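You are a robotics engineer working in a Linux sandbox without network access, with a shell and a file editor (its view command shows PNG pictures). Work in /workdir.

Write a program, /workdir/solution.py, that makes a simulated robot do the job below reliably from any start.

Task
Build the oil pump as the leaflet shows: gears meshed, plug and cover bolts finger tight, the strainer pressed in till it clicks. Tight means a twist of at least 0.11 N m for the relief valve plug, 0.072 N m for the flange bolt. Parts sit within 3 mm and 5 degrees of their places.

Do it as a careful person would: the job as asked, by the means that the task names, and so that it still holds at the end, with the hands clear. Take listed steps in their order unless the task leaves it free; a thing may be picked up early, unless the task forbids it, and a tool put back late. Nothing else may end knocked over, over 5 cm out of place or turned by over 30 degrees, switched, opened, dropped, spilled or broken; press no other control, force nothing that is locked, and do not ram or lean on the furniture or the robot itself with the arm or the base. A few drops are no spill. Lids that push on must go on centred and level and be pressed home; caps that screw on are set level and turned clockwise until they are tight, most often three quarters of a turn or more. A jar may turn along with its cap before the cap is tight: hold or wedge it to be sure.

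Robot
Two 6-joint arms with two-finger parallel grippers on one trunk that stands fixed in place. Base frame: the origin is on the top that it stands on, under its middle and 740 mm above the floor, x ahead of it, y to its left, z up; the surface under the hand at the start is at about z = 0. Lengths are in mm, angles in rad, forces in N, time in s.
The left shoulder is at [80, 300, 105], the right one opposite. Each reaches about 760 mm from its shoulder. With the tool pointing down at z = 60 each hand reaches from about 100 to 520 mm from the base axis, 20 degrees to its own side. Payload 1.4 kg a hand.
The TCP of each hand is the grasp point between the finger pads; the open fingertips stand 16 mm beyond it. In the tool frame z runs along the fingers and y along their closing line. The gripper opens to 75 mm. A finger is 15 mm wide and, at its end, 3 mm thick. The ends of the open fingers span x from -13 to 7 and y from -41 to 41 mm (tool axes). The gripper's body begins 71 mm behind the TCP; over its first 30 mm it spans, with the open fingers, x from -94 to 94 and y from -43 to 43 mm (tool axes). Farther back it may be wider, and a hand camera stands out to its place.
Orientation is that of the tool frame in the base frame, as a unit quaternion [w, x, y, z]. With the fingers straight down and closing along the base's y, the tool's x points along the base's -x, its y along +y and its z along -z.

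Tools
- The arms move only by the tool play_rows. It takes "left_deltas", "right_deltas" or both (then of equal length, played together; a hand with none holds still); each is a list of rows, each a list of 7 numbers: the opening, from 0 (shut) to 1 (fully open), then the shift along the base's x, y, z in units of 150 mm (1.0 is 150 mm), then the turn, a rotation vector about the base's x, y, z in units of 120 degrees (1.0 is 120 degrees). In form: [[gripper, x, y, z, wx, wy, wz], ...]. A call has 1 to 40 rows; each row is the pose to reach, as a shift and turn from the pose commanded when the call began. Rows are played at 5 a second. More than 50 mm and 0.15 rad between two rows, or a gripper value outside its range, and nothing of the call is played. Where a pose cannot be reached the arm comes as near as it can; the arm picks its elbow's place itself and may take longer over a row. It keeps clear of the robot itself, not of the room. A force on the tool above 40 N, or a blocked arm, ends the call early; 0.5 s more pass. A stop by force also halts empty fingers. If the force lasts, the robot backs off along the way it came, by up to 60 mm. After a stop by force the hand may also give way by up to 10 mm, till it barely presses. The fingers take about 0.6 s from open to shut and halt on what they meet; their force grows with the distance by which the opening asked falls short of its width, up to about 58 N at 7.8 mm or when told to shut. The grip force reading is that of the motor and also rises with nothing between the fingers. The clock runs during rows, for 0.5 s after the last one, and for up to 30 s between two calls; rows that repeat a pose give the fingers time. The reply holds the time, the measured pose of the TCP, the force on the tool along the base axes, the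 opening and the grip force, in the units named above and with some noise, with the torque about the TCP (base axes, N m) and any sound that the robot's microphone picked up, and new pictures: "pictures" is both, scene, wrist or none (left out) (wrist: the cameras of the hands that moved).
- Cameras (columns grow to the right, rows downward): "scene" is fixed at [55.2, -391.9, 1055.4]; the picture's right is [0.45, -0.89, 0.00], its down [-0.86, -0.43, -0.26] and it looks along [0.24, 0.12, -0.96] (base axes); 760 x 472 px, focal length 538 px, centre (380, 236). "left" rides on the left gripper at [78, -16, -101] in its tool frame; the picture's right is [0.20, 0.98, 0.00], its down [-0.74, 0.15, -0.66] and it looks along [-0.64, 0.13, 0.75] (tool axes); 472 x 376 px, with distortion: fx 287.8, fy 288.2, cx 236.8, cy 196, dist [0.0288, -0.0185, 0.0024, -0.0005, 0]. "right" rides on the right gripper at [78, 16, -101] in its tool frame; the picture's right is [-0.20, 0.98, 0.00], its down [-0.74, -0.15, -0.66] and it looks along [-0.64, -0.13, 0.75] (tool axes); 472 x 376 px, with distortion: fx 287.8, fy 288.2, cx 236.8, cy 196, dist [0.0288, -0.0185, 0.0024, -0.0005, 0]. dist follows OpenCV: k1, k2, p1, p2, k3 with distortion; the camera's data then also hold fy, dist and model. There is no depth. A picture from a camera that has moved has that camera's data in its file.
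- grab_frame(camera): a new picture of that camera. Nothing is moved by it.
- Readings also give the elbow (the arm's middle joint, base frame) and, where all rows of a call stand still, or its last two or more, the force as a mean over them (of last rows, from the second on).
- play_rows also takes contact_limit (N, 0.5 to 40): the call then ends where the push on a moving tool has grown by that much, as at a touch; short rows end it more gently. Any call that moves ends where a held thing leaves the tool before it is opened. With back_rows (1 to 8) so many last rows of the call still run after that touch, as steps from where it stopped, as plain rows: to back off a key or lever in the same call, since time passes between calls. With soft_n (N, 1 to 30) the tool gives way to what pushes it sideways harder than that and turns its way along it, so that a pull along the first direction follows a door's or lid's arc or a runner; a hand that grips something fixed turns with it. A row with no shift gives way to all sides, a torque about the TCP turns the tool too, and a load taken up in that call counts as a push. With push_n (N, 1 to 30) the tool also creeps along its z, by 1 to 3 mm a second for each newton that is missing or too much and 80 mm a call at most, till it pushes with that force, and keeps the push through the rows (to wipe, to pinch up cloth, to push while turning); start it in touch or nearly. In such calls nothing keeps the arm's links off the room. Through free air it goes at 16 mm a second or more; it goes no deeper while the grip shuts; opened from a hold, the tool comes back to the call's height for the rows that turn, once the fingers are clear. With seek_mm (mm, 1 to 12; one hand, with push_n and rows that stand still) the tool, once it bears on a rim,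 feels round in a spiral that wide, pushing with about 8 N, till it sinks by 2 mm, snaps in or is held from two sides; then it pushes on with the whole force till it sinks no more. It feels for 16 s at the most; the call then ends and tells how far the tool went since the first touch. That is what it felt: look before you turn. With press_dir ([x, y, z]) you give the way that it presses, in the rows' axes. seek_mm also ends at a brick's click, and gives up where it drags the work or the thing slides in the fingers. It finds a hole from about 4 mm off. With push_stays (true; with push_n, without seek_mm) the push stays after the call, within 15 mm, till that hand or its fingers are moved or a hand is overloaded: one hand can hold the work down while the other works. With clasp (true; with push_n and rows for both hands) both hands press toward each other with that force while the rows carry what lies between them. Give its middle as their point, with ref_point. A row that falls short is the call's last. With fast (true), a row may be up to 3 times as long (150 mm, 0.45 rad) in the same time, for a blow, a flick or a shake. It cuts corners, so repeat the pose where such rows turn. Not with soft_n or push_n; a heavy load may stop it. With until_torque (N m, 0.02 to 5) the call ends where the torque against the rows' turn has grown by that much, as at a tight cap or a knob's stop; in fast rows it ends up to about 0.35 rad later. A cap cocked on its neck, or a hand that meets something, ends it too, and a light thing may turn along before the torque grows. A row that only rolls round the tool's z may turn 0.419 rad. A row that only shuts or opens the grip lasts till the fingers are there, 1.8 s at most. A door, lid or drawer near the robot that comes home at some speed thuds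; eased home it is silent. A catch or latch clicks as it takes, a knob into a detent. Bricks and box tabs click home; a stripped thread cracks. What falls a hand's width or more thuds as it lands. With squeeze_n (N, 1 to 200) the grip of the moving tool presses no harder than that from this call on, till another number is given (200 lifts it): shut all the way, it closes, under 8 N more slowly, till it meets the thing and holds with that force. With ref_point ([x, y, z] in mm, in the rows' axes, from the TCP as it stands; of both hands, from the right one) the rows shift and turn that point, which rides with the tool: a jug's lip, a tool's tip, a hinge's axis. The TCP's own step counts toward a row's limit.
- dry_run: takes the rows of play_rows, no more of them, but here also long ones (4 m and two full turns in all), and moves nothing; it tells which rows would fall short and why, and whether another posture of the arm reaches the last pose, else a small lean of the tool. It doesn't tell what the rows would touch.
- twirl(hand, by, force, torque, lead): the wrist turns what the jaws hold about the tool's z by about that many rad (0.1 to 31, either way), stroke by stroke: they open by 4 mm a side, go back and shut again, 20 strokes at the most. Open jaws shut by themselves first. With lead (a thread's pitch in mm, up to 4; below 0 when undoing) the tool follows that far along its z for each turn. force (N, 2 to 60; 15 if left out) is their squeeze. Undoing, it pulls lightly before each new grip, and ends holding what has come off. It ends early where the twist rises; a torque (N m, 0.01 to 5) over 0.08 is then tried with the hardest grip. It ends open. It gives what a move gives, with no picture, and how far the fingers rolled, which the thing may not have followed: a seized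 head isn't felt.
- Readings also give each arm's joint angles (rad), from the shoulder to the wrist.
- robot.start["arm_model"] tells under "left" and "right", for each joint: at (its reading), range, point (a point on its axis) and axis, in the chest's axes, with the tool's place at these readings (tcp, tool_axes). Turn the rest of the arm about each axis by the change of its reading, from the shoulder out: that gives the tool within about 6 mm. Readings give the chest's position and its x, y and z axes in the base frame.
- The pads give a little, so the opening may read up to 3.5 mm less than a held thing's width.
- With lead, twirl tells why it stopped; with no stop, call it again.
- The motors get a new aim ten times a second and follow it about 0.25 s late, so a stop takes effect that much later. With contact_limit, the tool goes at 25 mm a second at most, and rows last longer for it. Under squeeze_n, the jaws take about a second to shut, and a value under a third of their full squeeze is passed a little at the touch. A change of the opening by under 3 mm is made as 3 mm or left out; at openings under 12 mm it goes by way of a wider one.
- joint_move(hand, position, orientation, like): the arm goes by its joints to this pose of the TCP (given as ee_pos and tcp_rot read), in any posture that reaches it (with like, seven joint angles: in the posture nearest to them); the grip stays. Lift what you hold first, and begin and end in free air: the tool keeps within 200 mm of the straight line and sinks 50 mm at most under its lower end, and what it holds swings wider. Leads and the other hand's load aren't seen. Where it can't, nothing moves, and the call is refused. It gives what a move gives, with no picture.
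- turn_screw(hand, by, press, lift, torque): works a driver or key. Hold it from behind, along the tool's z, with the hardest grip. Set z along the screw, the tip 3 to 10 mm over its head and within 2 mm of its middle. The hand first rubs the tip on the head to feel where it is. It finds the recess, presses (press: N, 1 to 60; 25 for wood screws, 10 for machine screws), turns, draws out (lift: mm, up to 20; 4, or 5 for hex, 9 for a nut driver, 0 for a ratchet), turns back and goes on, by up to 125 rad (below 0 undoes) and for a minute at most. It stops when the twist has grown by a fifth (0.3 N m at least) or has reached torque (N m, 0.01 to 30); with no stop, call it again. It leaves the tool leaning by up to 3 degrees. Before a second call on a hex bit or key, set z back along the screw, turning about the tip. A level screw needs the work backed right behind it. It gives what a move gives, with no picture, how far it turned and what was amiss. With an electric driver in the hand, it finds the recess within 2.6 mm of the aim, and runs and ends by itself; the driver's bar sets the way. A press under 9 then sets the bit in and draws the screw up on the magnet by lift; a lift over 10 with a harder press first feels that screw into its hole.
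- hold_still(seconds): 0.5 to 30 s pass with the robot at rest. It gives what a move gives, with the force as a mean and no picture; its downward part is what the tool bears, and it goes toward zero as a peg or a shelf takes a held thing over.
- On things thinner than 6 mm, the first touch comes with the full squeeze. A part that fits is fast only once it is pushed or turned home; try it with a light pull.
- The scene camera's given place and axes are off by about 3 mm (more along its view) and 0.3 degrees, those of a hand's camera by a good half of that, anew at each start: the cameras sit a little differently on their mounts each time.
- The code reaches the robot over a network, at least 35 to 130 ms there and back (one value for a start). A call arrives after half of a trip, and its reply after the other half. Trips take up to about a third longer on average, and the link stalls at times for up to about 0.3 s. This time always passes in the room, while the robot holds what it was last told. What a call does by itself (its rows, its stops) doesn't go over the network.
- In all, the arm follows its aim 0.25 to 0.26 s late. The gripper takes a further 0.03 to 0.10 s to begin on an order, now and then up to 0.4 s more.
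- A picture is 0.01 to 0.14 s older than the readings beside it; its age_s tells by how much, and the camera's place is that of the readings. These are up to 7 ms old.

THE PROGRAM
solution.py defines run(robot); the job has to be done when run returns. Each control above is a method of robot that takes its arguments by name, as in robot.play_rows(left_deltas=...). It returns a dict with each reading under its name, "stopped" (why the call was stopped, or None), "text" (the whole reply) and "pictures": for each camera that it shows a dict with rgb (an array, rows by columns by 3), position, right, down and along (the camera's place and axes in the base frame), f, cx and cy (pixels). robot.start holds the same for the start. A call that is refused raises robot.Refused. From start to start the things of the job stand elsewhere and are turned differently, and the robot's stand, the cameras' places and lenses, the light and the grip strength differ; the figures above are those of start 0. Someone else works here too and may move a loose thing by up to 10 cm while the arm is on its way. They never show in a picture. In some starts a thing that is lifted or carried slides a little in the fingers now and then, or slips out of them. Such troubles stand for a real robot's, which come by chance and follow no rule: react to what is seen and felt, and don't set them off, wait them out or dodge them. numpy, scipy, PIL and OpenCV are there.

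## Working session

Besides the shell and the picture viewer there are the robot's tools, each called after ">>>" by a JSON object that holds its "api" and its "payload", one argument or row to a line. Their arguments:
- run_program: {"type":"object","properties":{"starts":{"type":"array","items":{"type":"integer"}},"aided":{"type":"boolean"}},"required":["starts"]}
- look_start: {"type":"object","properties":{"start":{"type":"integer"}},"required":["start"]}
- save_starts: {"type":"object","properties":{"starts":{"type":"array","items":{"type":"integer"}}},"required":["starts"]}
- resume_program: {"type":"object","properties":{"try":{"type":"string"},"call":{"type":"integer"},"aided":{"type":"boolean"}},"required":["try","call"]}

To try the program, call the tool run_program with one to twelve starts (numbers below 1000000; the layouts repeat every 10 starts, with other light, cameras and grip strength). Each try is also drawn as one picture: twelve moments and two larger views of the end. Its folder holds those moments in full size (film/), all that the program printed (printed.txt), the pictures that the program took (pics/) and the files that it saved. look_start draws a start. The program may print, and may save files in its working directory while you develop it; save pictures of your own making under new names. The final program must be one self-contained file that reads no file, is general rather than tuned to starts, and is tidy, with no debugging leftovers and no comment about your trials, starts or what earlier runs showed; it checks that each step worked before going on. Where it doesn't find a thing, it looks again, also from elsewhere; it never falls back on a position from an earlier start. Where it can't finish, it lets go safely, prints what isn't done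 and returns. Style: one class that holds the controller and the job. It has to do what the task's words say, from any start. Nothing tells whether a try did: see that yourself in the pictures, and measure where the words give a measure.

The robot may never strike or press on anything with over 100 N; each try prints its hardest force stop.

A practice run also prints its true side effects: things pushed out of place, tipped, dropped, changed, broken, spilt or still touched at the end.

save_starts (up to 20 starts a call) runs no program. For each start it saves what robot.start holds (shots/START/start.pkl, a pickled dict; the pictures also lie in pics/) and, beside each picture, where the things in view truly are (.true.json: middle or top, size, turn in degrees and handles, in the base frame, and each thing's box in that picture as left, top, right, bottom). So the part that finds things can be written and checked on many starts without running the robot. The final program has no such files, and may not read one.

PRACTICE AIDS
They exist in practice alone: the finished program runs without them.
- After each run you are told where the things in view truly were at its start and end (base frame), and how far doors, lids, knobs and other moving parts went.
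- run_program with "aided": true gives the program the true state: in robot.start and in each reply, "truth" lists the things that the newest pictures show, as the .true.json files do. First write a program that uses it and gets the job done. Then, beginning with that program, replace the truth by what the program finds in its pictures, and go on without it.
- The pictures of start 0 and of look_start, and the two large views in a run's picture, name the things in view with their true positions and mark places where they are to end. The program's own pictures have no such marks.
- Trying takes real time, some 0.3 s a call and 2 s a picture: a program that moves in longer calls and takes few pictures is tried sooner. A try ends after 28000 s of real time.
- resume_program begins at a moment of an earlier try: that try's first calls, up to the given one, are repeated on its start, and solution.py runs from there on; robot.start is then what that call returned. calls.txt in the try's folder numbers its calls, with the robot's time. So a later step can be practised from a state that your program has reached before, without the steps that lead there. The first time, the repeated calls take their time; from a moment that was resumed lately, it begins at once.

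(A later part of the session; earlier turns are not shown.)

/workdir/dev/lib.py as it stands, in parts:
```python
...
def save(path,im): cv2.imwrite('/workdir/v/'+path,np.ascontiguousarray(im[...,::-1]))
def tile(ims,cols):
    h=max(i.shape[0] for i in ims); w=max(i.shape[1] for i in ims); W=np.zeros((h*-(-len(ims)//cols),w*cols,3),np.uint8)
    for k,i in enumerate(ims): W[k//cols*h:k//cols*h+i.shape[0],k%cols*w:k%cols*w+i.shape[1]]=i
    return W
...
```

View /workdir/v/a1.png

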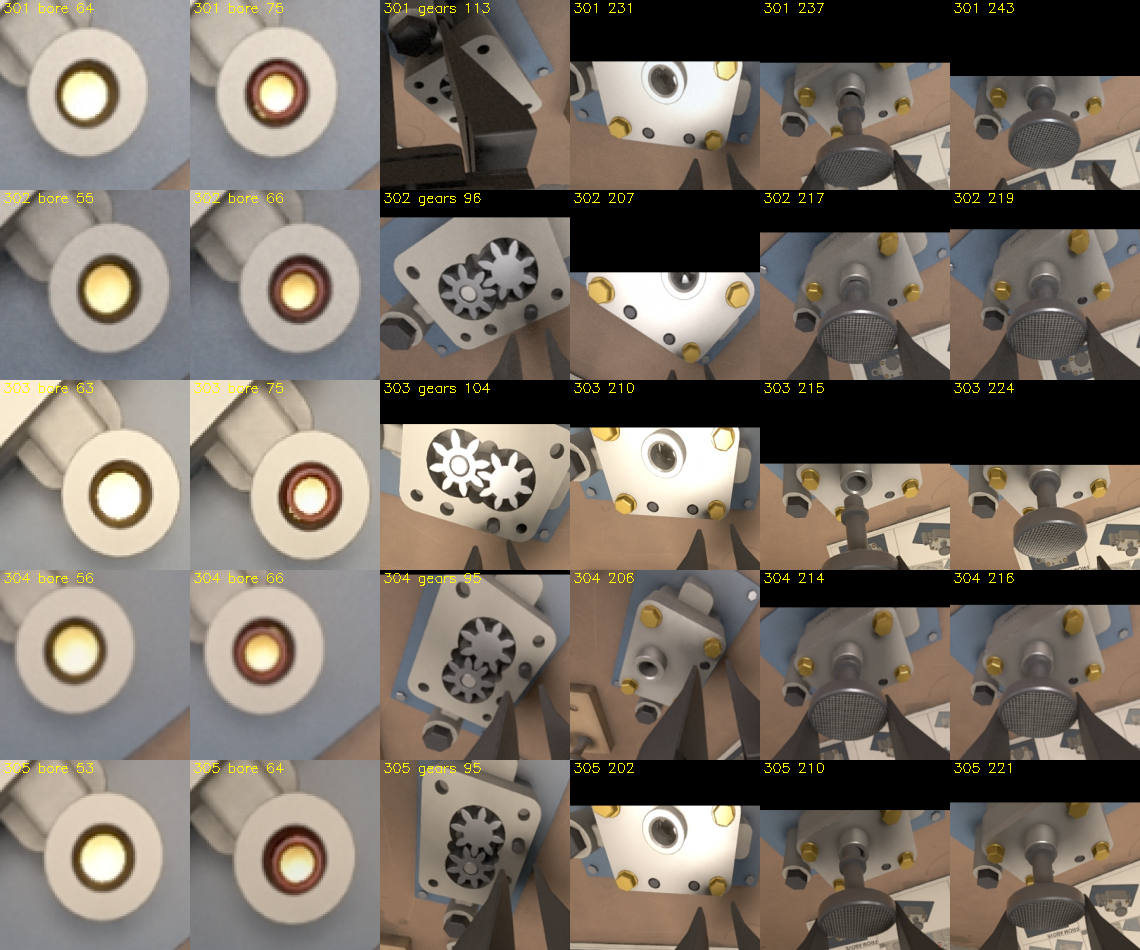

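View /workdir/v/a2.png

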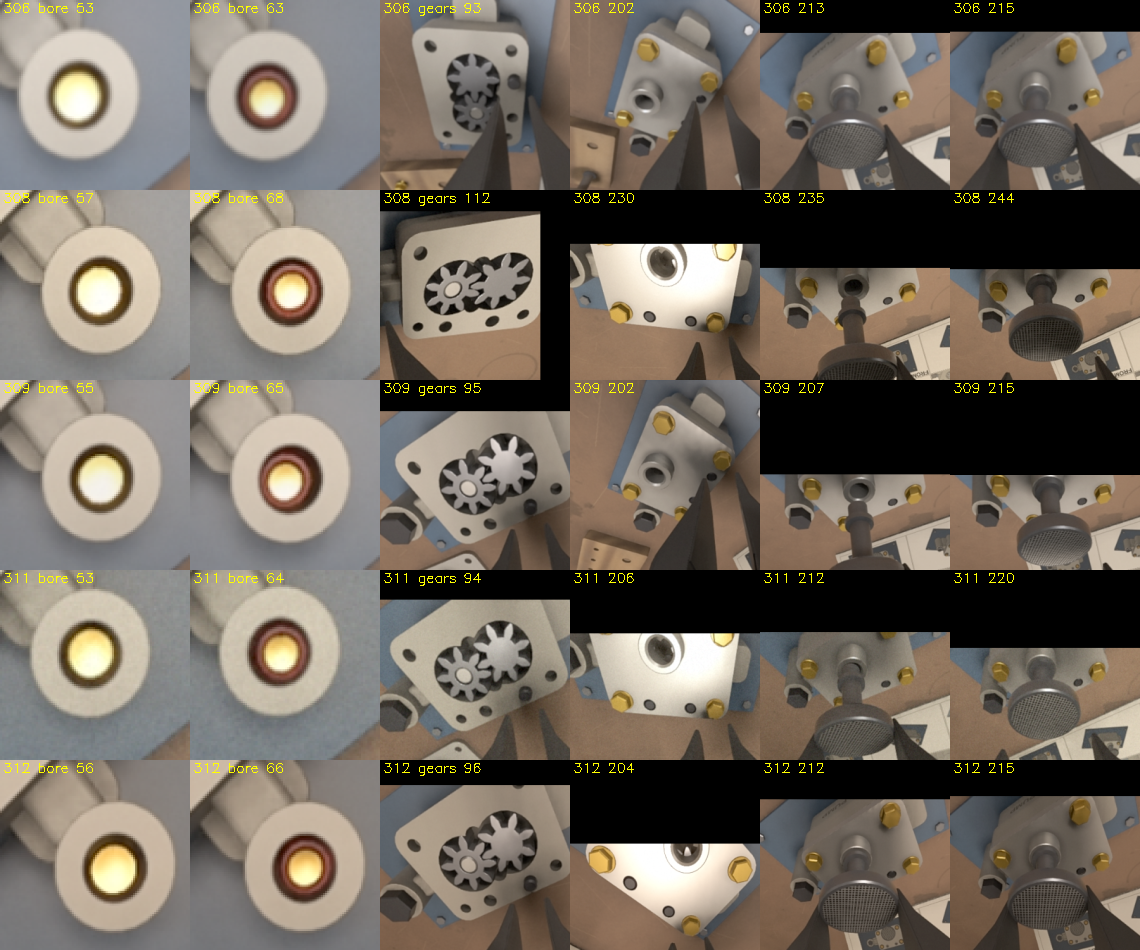

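```bash
cd /workdir/dev; cat t44.py | head -30; for s in 301 302 303 304 305 306 308 309 311 312; do echo "== $s"; grep -n -i "stop\|left the tool\|thud\|snap\|crack" ../runs/038_start$s/calls.txt | head -8; done; head -5 ../runs/038_start301/calls.txt; python3 t44.py 038 301:26-61; cp ../v/a.png ../v/a1.png; python3 t44.py 038 301:88-125; cp ../v/a.png ../v/a2.png
```

```text
# contact sheet: t44.py RUN start:from-to ...
from lib import *
import sys
ims=[]
for a in sys.argv[2:]:
    s,r=a.split(':'); F=sorted(glob.glob(f'/workdir/runs/{sys.argv[1]}_start{s}/pics/*_right.png')); lo,hi=map(int,r.split('-'))
    for i in range(lo,hi+1):
        im=cv2.imread(F[i])[:290,40:430,::-1]; o=cv2.resize((255*(im/255)**.75).astype(np.uint8),(188,140),interpolation=cv2.INTER_AREA); cv2.putText(o,f'{s}:{i}',(3,12),0,.45,(255,255,0)); ims.append(o)
save('a.png',tile(ims,8))
== 301
== 302
== 303
== 304
== 305
== 306
== 308
== 309
== 311
== 312
1 3.0 s play_rows
2 6.4 s play_rows
3 8.9 s play_rows
4 11.3 s play_rows
5 15.2 s play_rows
```

View /workdir/v/a1.png

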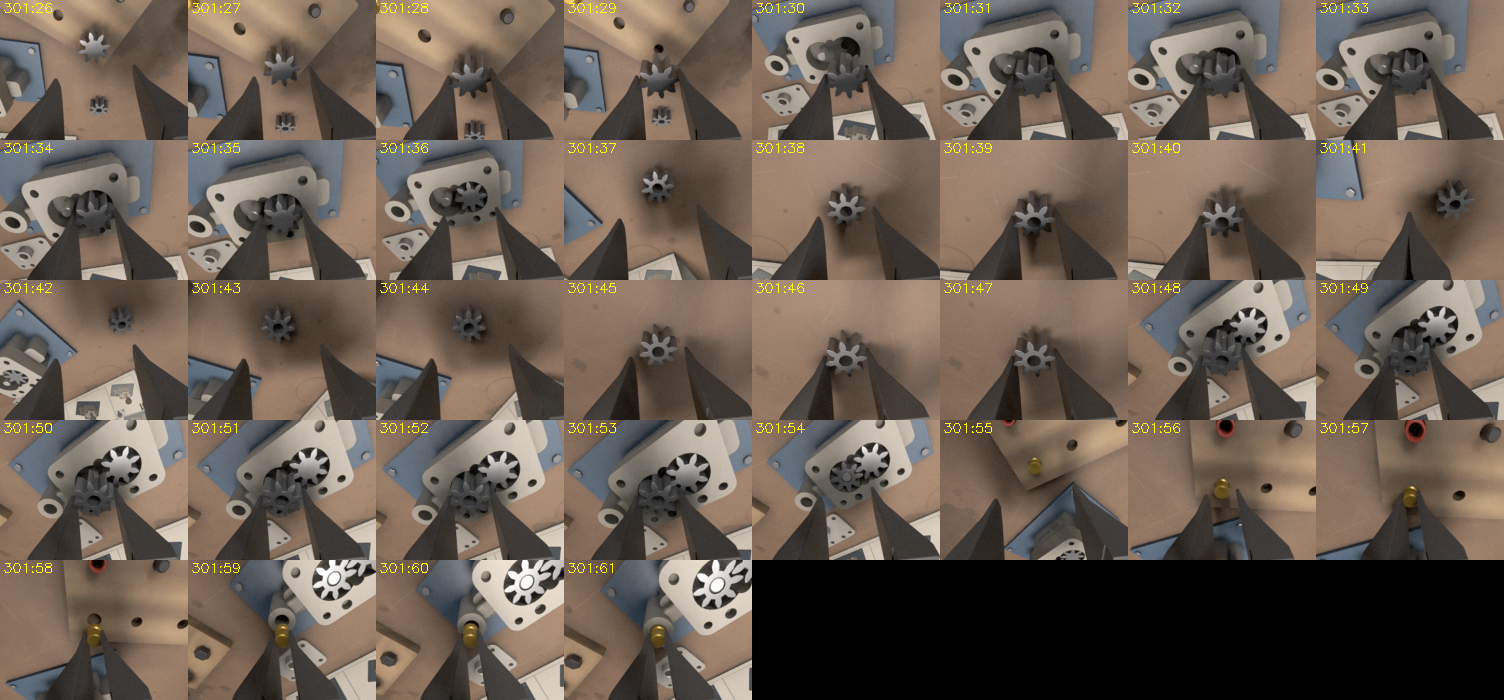

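View /workdir/v/a2.png

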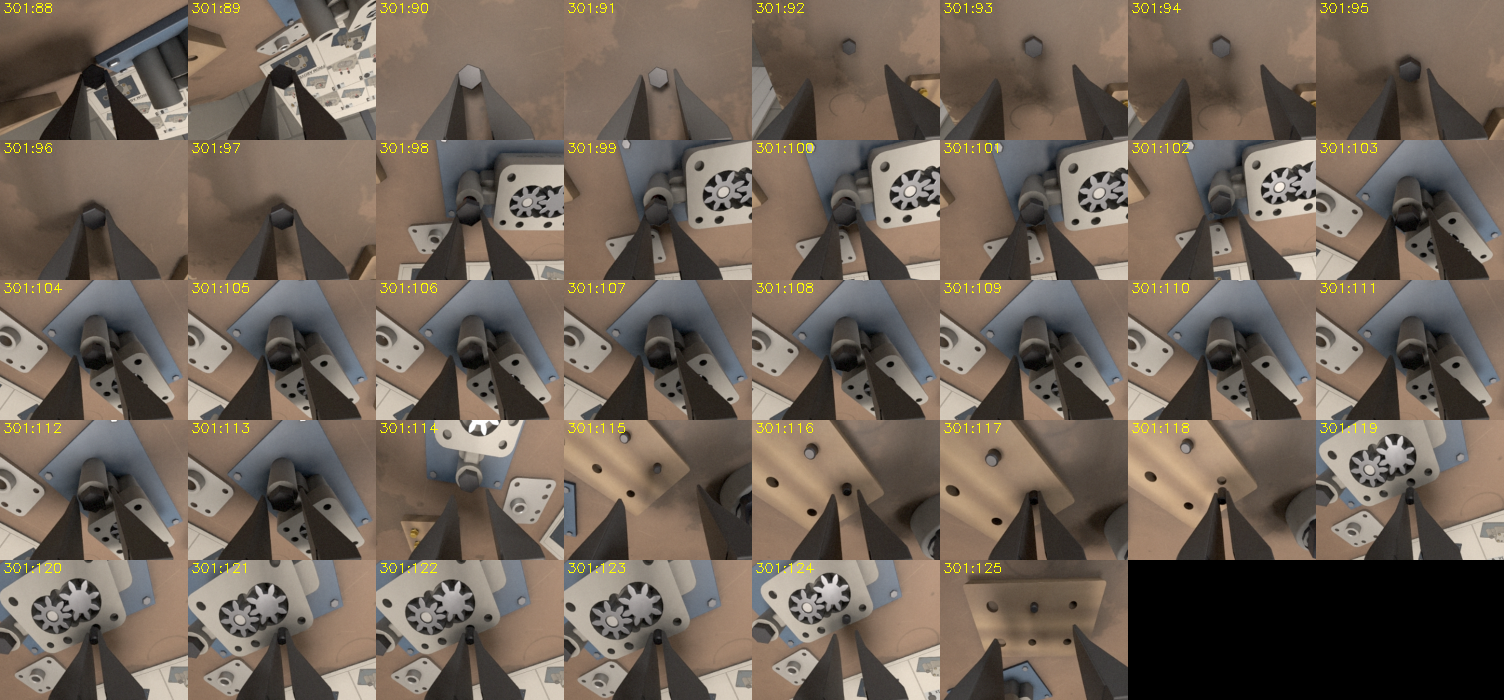

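```bash
cd /workdir/dev; python3 t44.py 038 301:76-91 303:30-61; cp ../v/a.png ../v/a1.png; python3 t44.py 038 308:69-116; cp ../v/a.png ../v/a2.png
```

```text
(no output)
```

View /workdir/v/a1.png

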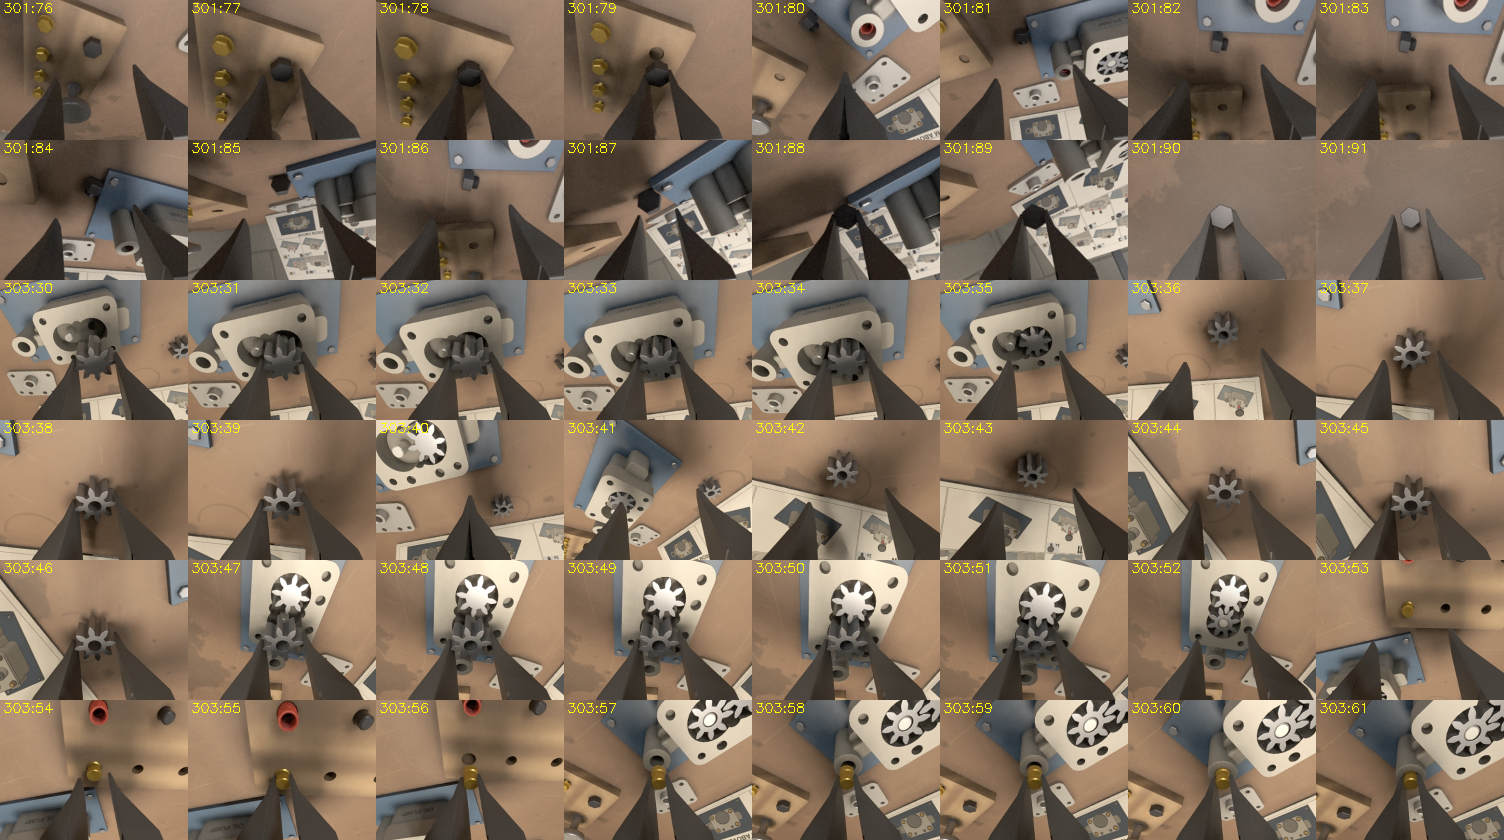

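View /workdir/v/a2.png

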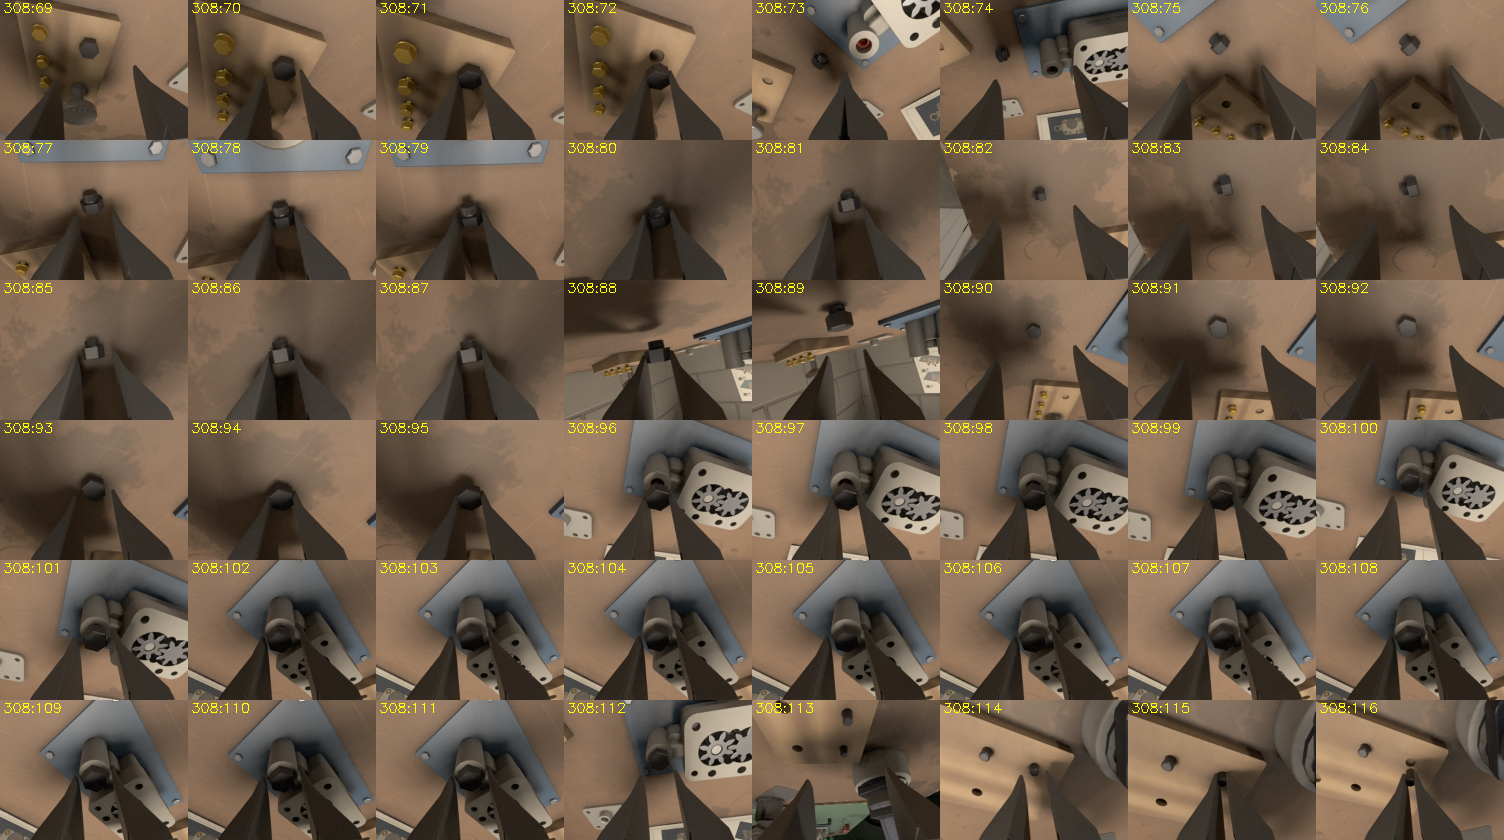

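```bash
cd /workdir/dev; cat > t51.py <<'E'
from lib import *
ims=[]
for s,idx in ((306,(156,179,202,209,215)),(308,(183,206,230,237,244)),(311,(159,182,206,213,220)),(312,(158,182,204,210,215))):
    F=sorted(glob.glob(f'/workdir/runs/038_start{s}/pics/*_right.png'))
    for i in idx:
        im=cv2.imread(F[i])[:290,40:430,::-1]; o=cv2.resize((255*(im/255)**.75).astype(np.uint8),(312,232),interpolation=cv2.INTER_AREA); cv2.putText(o,f'{s}:{i}',(3,12),0,.45,(255,255,0)); ims.append(o)
save('a.png',tile(ims,5))
E
python3 t51.py; cat m6_screw.py m7_all.py
```

```text
    # ------------------------------------------------------------ screwing

    def see_cover(self):
        """Measures how far the cover is turned in the play of its dowels; the bolts draw it into line."""
        cover, pivot, fits = self.part("cover"), np.mean(DOWEL_HOLES, axis=0), []
        for turn in rad(np.arange(-2.1, 2.2, 0.7)):
            cover["at"] = flat(*pivot, DECK, turn) @ flat(*-pivot)
            where, share = self.match(self.view, "pump", self.stands["pump"], 1.5, STEADY)
            fits.append((share - abs(turn), cover["at"], where))
        _, cover["at"], self.stands["pump"] = max(fits, key=lambda fit: fit[0])
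        self.note("cover", np.degrees(yaw_of(cover["at"])), np.array([fit[0] * 100 for fit in fits]))

    def round_head(self, part, angles):
        """Upright tool pose(s) on a screw's head, turned by angles from the arm's plane."""
        head = self.where(part) @ pose(grip_axis(part["kind"]))
        return pose(head[:3, 3]) @ heading(self.bearing(head) + angles) @ pose([-1.5, 0, -16])

    def roll(self, part):
        """The angle of round_head at which the hand stands."""
        return wrap(yaw_of(self.tool()) + np.pi - self.bearing(self.where(part)))

    def wind_back(self, part):
        """Turns the open fingers back to a pair of flats, measures the head and shuts the fingers on it."""
        def flats(limit):
            return limit - (limit + self.bearing(self.where(part)) - yaw_of(self.where(part))) % (np.pi / 3)

        start, now = flats(rad(100)), self.roll(part)
        self.grip(1.16 * GRIPS[part["kind"]][0] + 9)
        self.glide(self.round_head(part, np.linspace(now, start, 2 + int(abs(start - now) / 0.115))[1:]), look=True)
        self.see("pump", 3, part)
        self.see_part(part, [0.2, 0.2, 1.0, 0.002, 0.002, 1], grid([0], [0], [0], [0], [0], np.linspace(-0.5, 0.5, 13)))
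        goal = self.round_head(part, flats(min(start + rad(30), rad(106))))
        miss = twist(inv(goal) @ self.tool())
        if norm(miss * [0.6, 0.5, 1, 0, 0, 12]) > 1.4:
            self.settle(goal, 1.5, step=20)
        self.grip(0)
        return miss

    def turn_head(self, part, by, step, **limits):
        """Turns the gripped head clockwise. Returns how far it went."""
        before, start = self.roll(part), self.tool_at(self.aim)
        angles = np.r_[np.linspace(0, by, 2 + int(by / step))[1:], by, by]
        axis, lead = self.where(part)[:3, 3], THREADS[part["kind"]][0] / (2 * np.pi)
        self.steer(flat(*axis[:2], axis[2] - lead * angles, -angles) @ pose(-axis) @ start, TIP, 0, **limits)
        turned = before - self.roll(part)
        part["at"] = part["at"] @ flat(0, 0, -lead * turned, -turned)
        return turned

    def stroke_head(self, part, frictions):
        """One stroke of the hand. Tells whether the screw is now tight."""
        end, wanted = rad(-88), THREADS[part["kind"]][1]
        self.turn_head(part, self.roll(part) - end, 0.14, until_torque=0.17)
        if not self.state["stopped"]:
            frictions.append(self.state["right_wrist_torque"][2])
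            return False
        width, grown = self.width(), []
        while self.roll(part) > end and len(grown) < 40:
            self.turn_head(part, rad(10 if len(grown) > 2 and grown[-1] < 0.1 else 4), 0.1)
            grown.append(self.state["right_wrist_torque"][2] - np.median(frictions or [0.1]))
            self.note("twist", grown[-1], self.width())
            if grown[-1] > wanted or (max(grown) > 0.2 and self.width() > width + 0.5):
                return True
        return False

    def tighten(self, part, home):
        """Screws a plug or bolt down, stroke by stroke, till it is tight."""
        kind, frictions, top = part["kind"], [], part["at"][2, 3]
        self.travel(pose([0, 0, 18]) @ self.round_head(part, 0), 1.16 * GRIPS[kind][0] + 9)
        self.settle(self.round_head(part, 0), 2)
        for count in range(24):
            miss = self.wind_back(part)
            height, width = part["at"][2, 3], self.width()
            need(count < 6 or height < top - 1.2 or height < home + 2.2, f"the {kind} has not caught its thread")
            tight = self.stroke_head(part, frictions)
            self.note("stroke", count, height, width, miss, frictions[-1:], self.state["right_force"])
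            if tight and height < home + 2.2:
                self.turn_head(part, rad(-3), 0.1)
                self.let_go(part, "pump", part["at"])
                return
        self.let_go(part, "pump", part["at"])
        need(False, f"the {kind} does not get tight")

    # ------------------------------------------------------------ the whole job

    def is_home(self, part, rest):
        """Tells whether a part is in its seat on the pump: down to a height, or for the strainer, clicked in."""
        seated = part["on"] == "pump" and not part["loose"]
        return seated and (self.clicked if part["kind"] == "strainer" else part["at"][2, 3] < rest + 2.5)

    def place(self, part, axis, mouth, release, home):
        """Brings a part from wherever it is into its seat."""
        kind = part["kind"]
        seat = self.seat_for(kind, axis, release)
        for _ in range(4):
            station = None if part["on"] == "hand" else self.take(part, seat)
            if station is None:
                break
            self.set_down(part, station)
            self.hunt(part, [])
        need(part["on"] == "hand", f"no grip on the {kind} suits its seat")
        seat = self.insert(part, seat, mouth - release)
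        if kind == "strainer":
            self.press_home(part, seat, mouth - release)
        rest = release if kind in THREADS else home
        self.let_go(part, "pump", pose([0, 0, rest - mouth]) @ seat)
        if not self.in_hole(part):
            self.lose(part)
        need(self.is_home(part, rest), f"the {kind} is not home")

    def attempt(self, part, axis, mouth, release, home):
        """Carries a step of the leaflet on from wherever its part is."""
        kind = part["kind"]
        if part["on"] is None:
            self.hunt(part, [("pump", self.seat_for(kind, axis, home), mouth)] + part["holes"])
        if not self.is_home(part, release if kind in THREADS else home):
            self.clicked = False
            self.place(part, axis, mouth, release, home)
        if kind in ("cover", "bolt"):
            self.see_cover()
        if kind in THREADS:
            self.tighten(part, home)

    def fit(self, kind, *seat):
        """One step of the leaflet; what goes wrong in it is made good, a few times over."""
        part = next(part for part in self.parts if part["kind"] == kind and part["on"] != "pump")
        self.shunned = []
        for again in range(7):
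            try:
                if again:
                    self.back_off(again % 3 == 0)
                return self.attempt(part, *seat)
            except (RuntimeError, self.robot.Refused) as trouble:
                self.note("TROUBLE", trouble)
                need(again < 6, trouble)
                self.shunned.append(self.tool())
                if part["on"] == "pump" or (part["loose"] and part["on"] in self.stands):
                    part.update(on=None, at=self.where(part))

    def back_off(self, empty):
        """Gets the hand clear of whatever it was working on; if so told, it lays its load down."""
        held = [part for part in self.parts if part["on"] == "hand"]
        if not held:
            self.grip(max(self.width() + 9, self.opening))
        self.rise(30, 4, 0.7)
        if held and self.state["stopped"]:
            self.let_go(held[0], None, self.where(held[0]))
        elif held and empty:
            self.set_down(held[0])

    def build(self):
        left = list(STEPS)
        try:
            self.park_left()
            self.survey()
            while left:
                self.fit(*left[0])
                left.pop(0)
        except (RuntimeError, self.robot.Refused) as trouble:
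            print(f"Gave up: {trouble}. Not done: {', '.join(step[0] for step in left)}.")
        try:
            self.back_off(True)
            self.travel(pose([*self.hub + [230, -40], 190]) @ heading(0, rad(10)), 75)
        except (RuntimeError, self.robot.Refused) as trouble:
            print(f"The hand may not be clear: {trouble}.")


def run(robot):
    PumpBuilder(robot).build()
```

View /workdir/v/a.png

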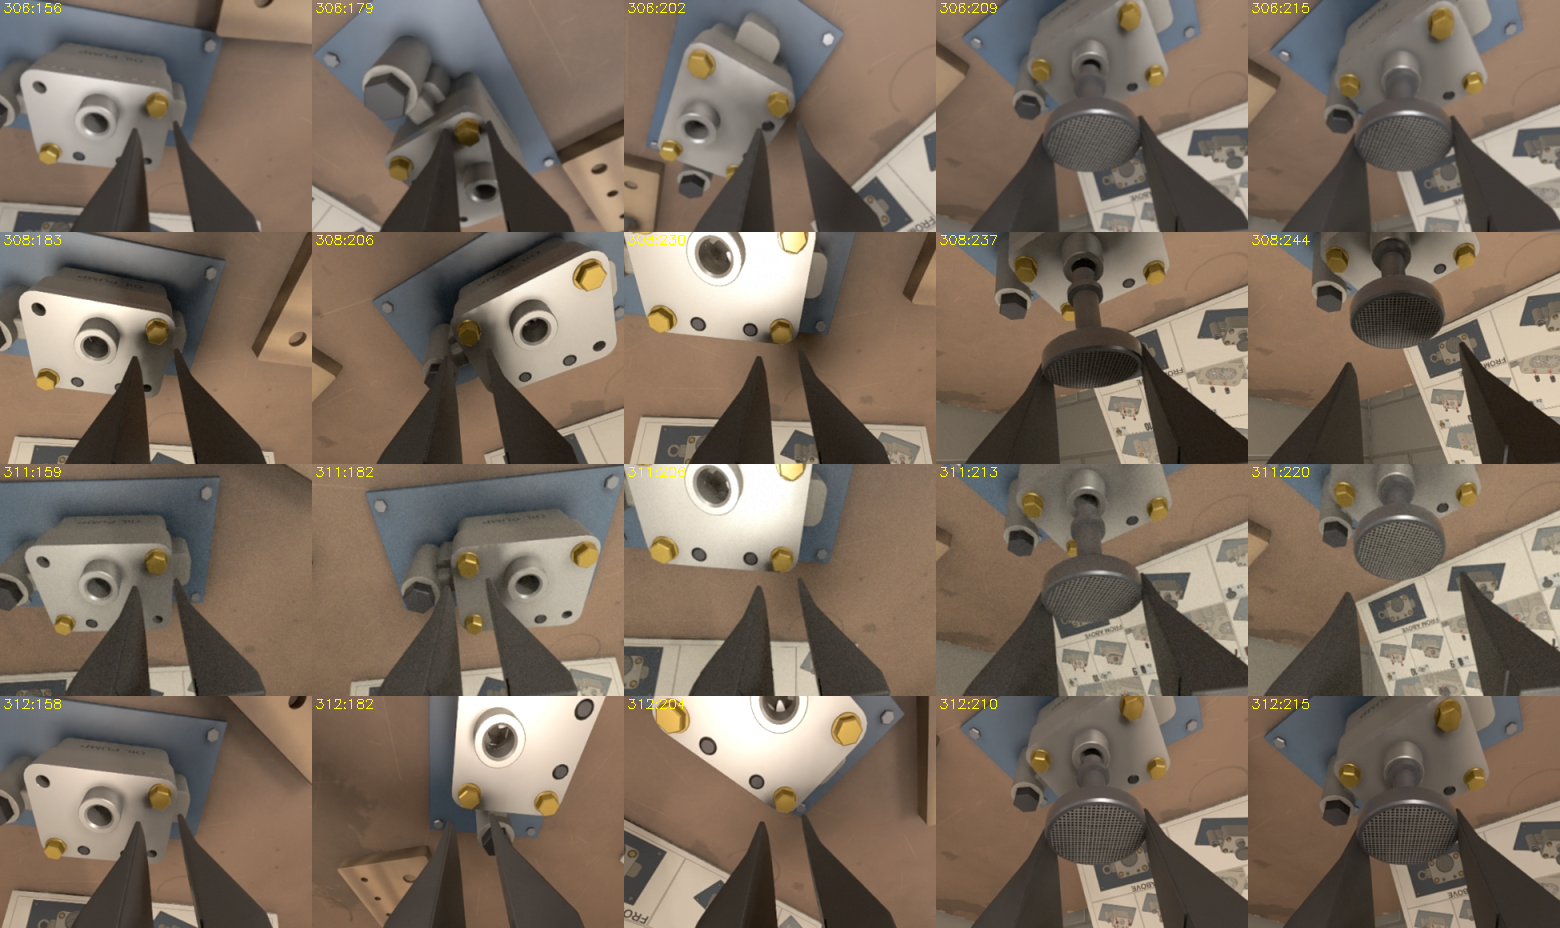

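View /workdir/runs/038_start308/film.png

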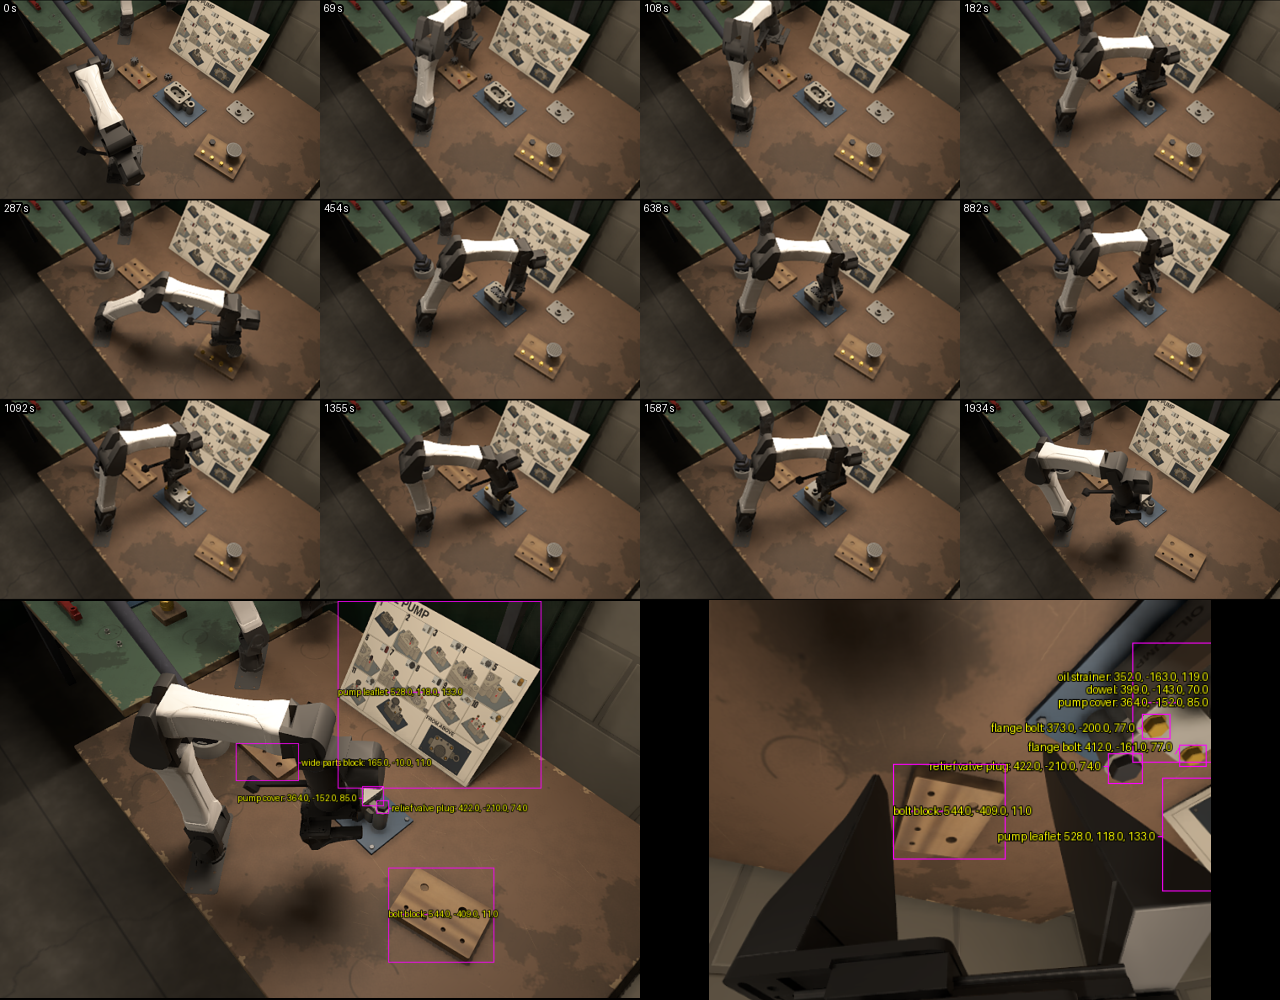

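```bash
cd /workdir/dev; python3 t44.py 038 305:202-221 309:66-77 306:64-75 303:211-222; cmp ../solution.py old/final_b.py && echo same; grep -n "^import\|^from\|^class \|print(" ../solution.py; grep -n -i "#.*\(start [0-9]\|trial\|earlier run\|debug\|todo\)" ../solution.py
```

```text
same
6:import itertools
8:import cv2
9:import numpy as np
10:from scipy.ndimage import map_coordinates
11:from scipy.optimize import least_squares
12:from scipy.spatial import ConvexHull
13:from scipy.spatial.transform import Rotation
792:class PumpBuilder:
1724:            print(f"Gave up: {trouble}. Not done: {', '.join(step[0] for step in left)}.")
1729:            print(f"The hand may not be clear: {trouble}.")
```

View /workdir/v/a.png

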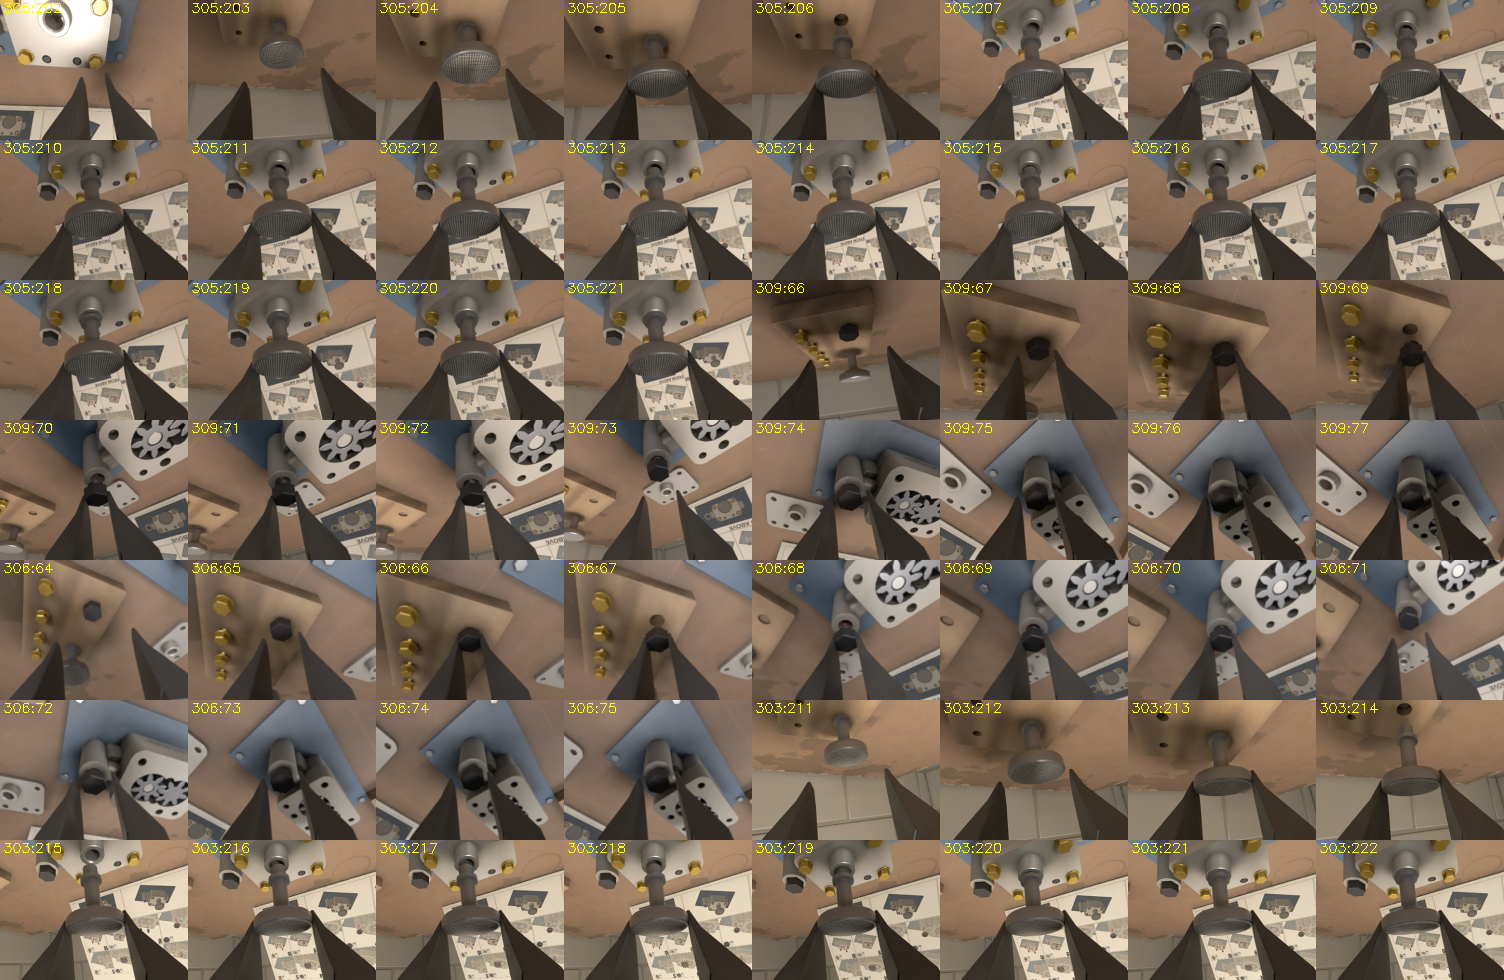

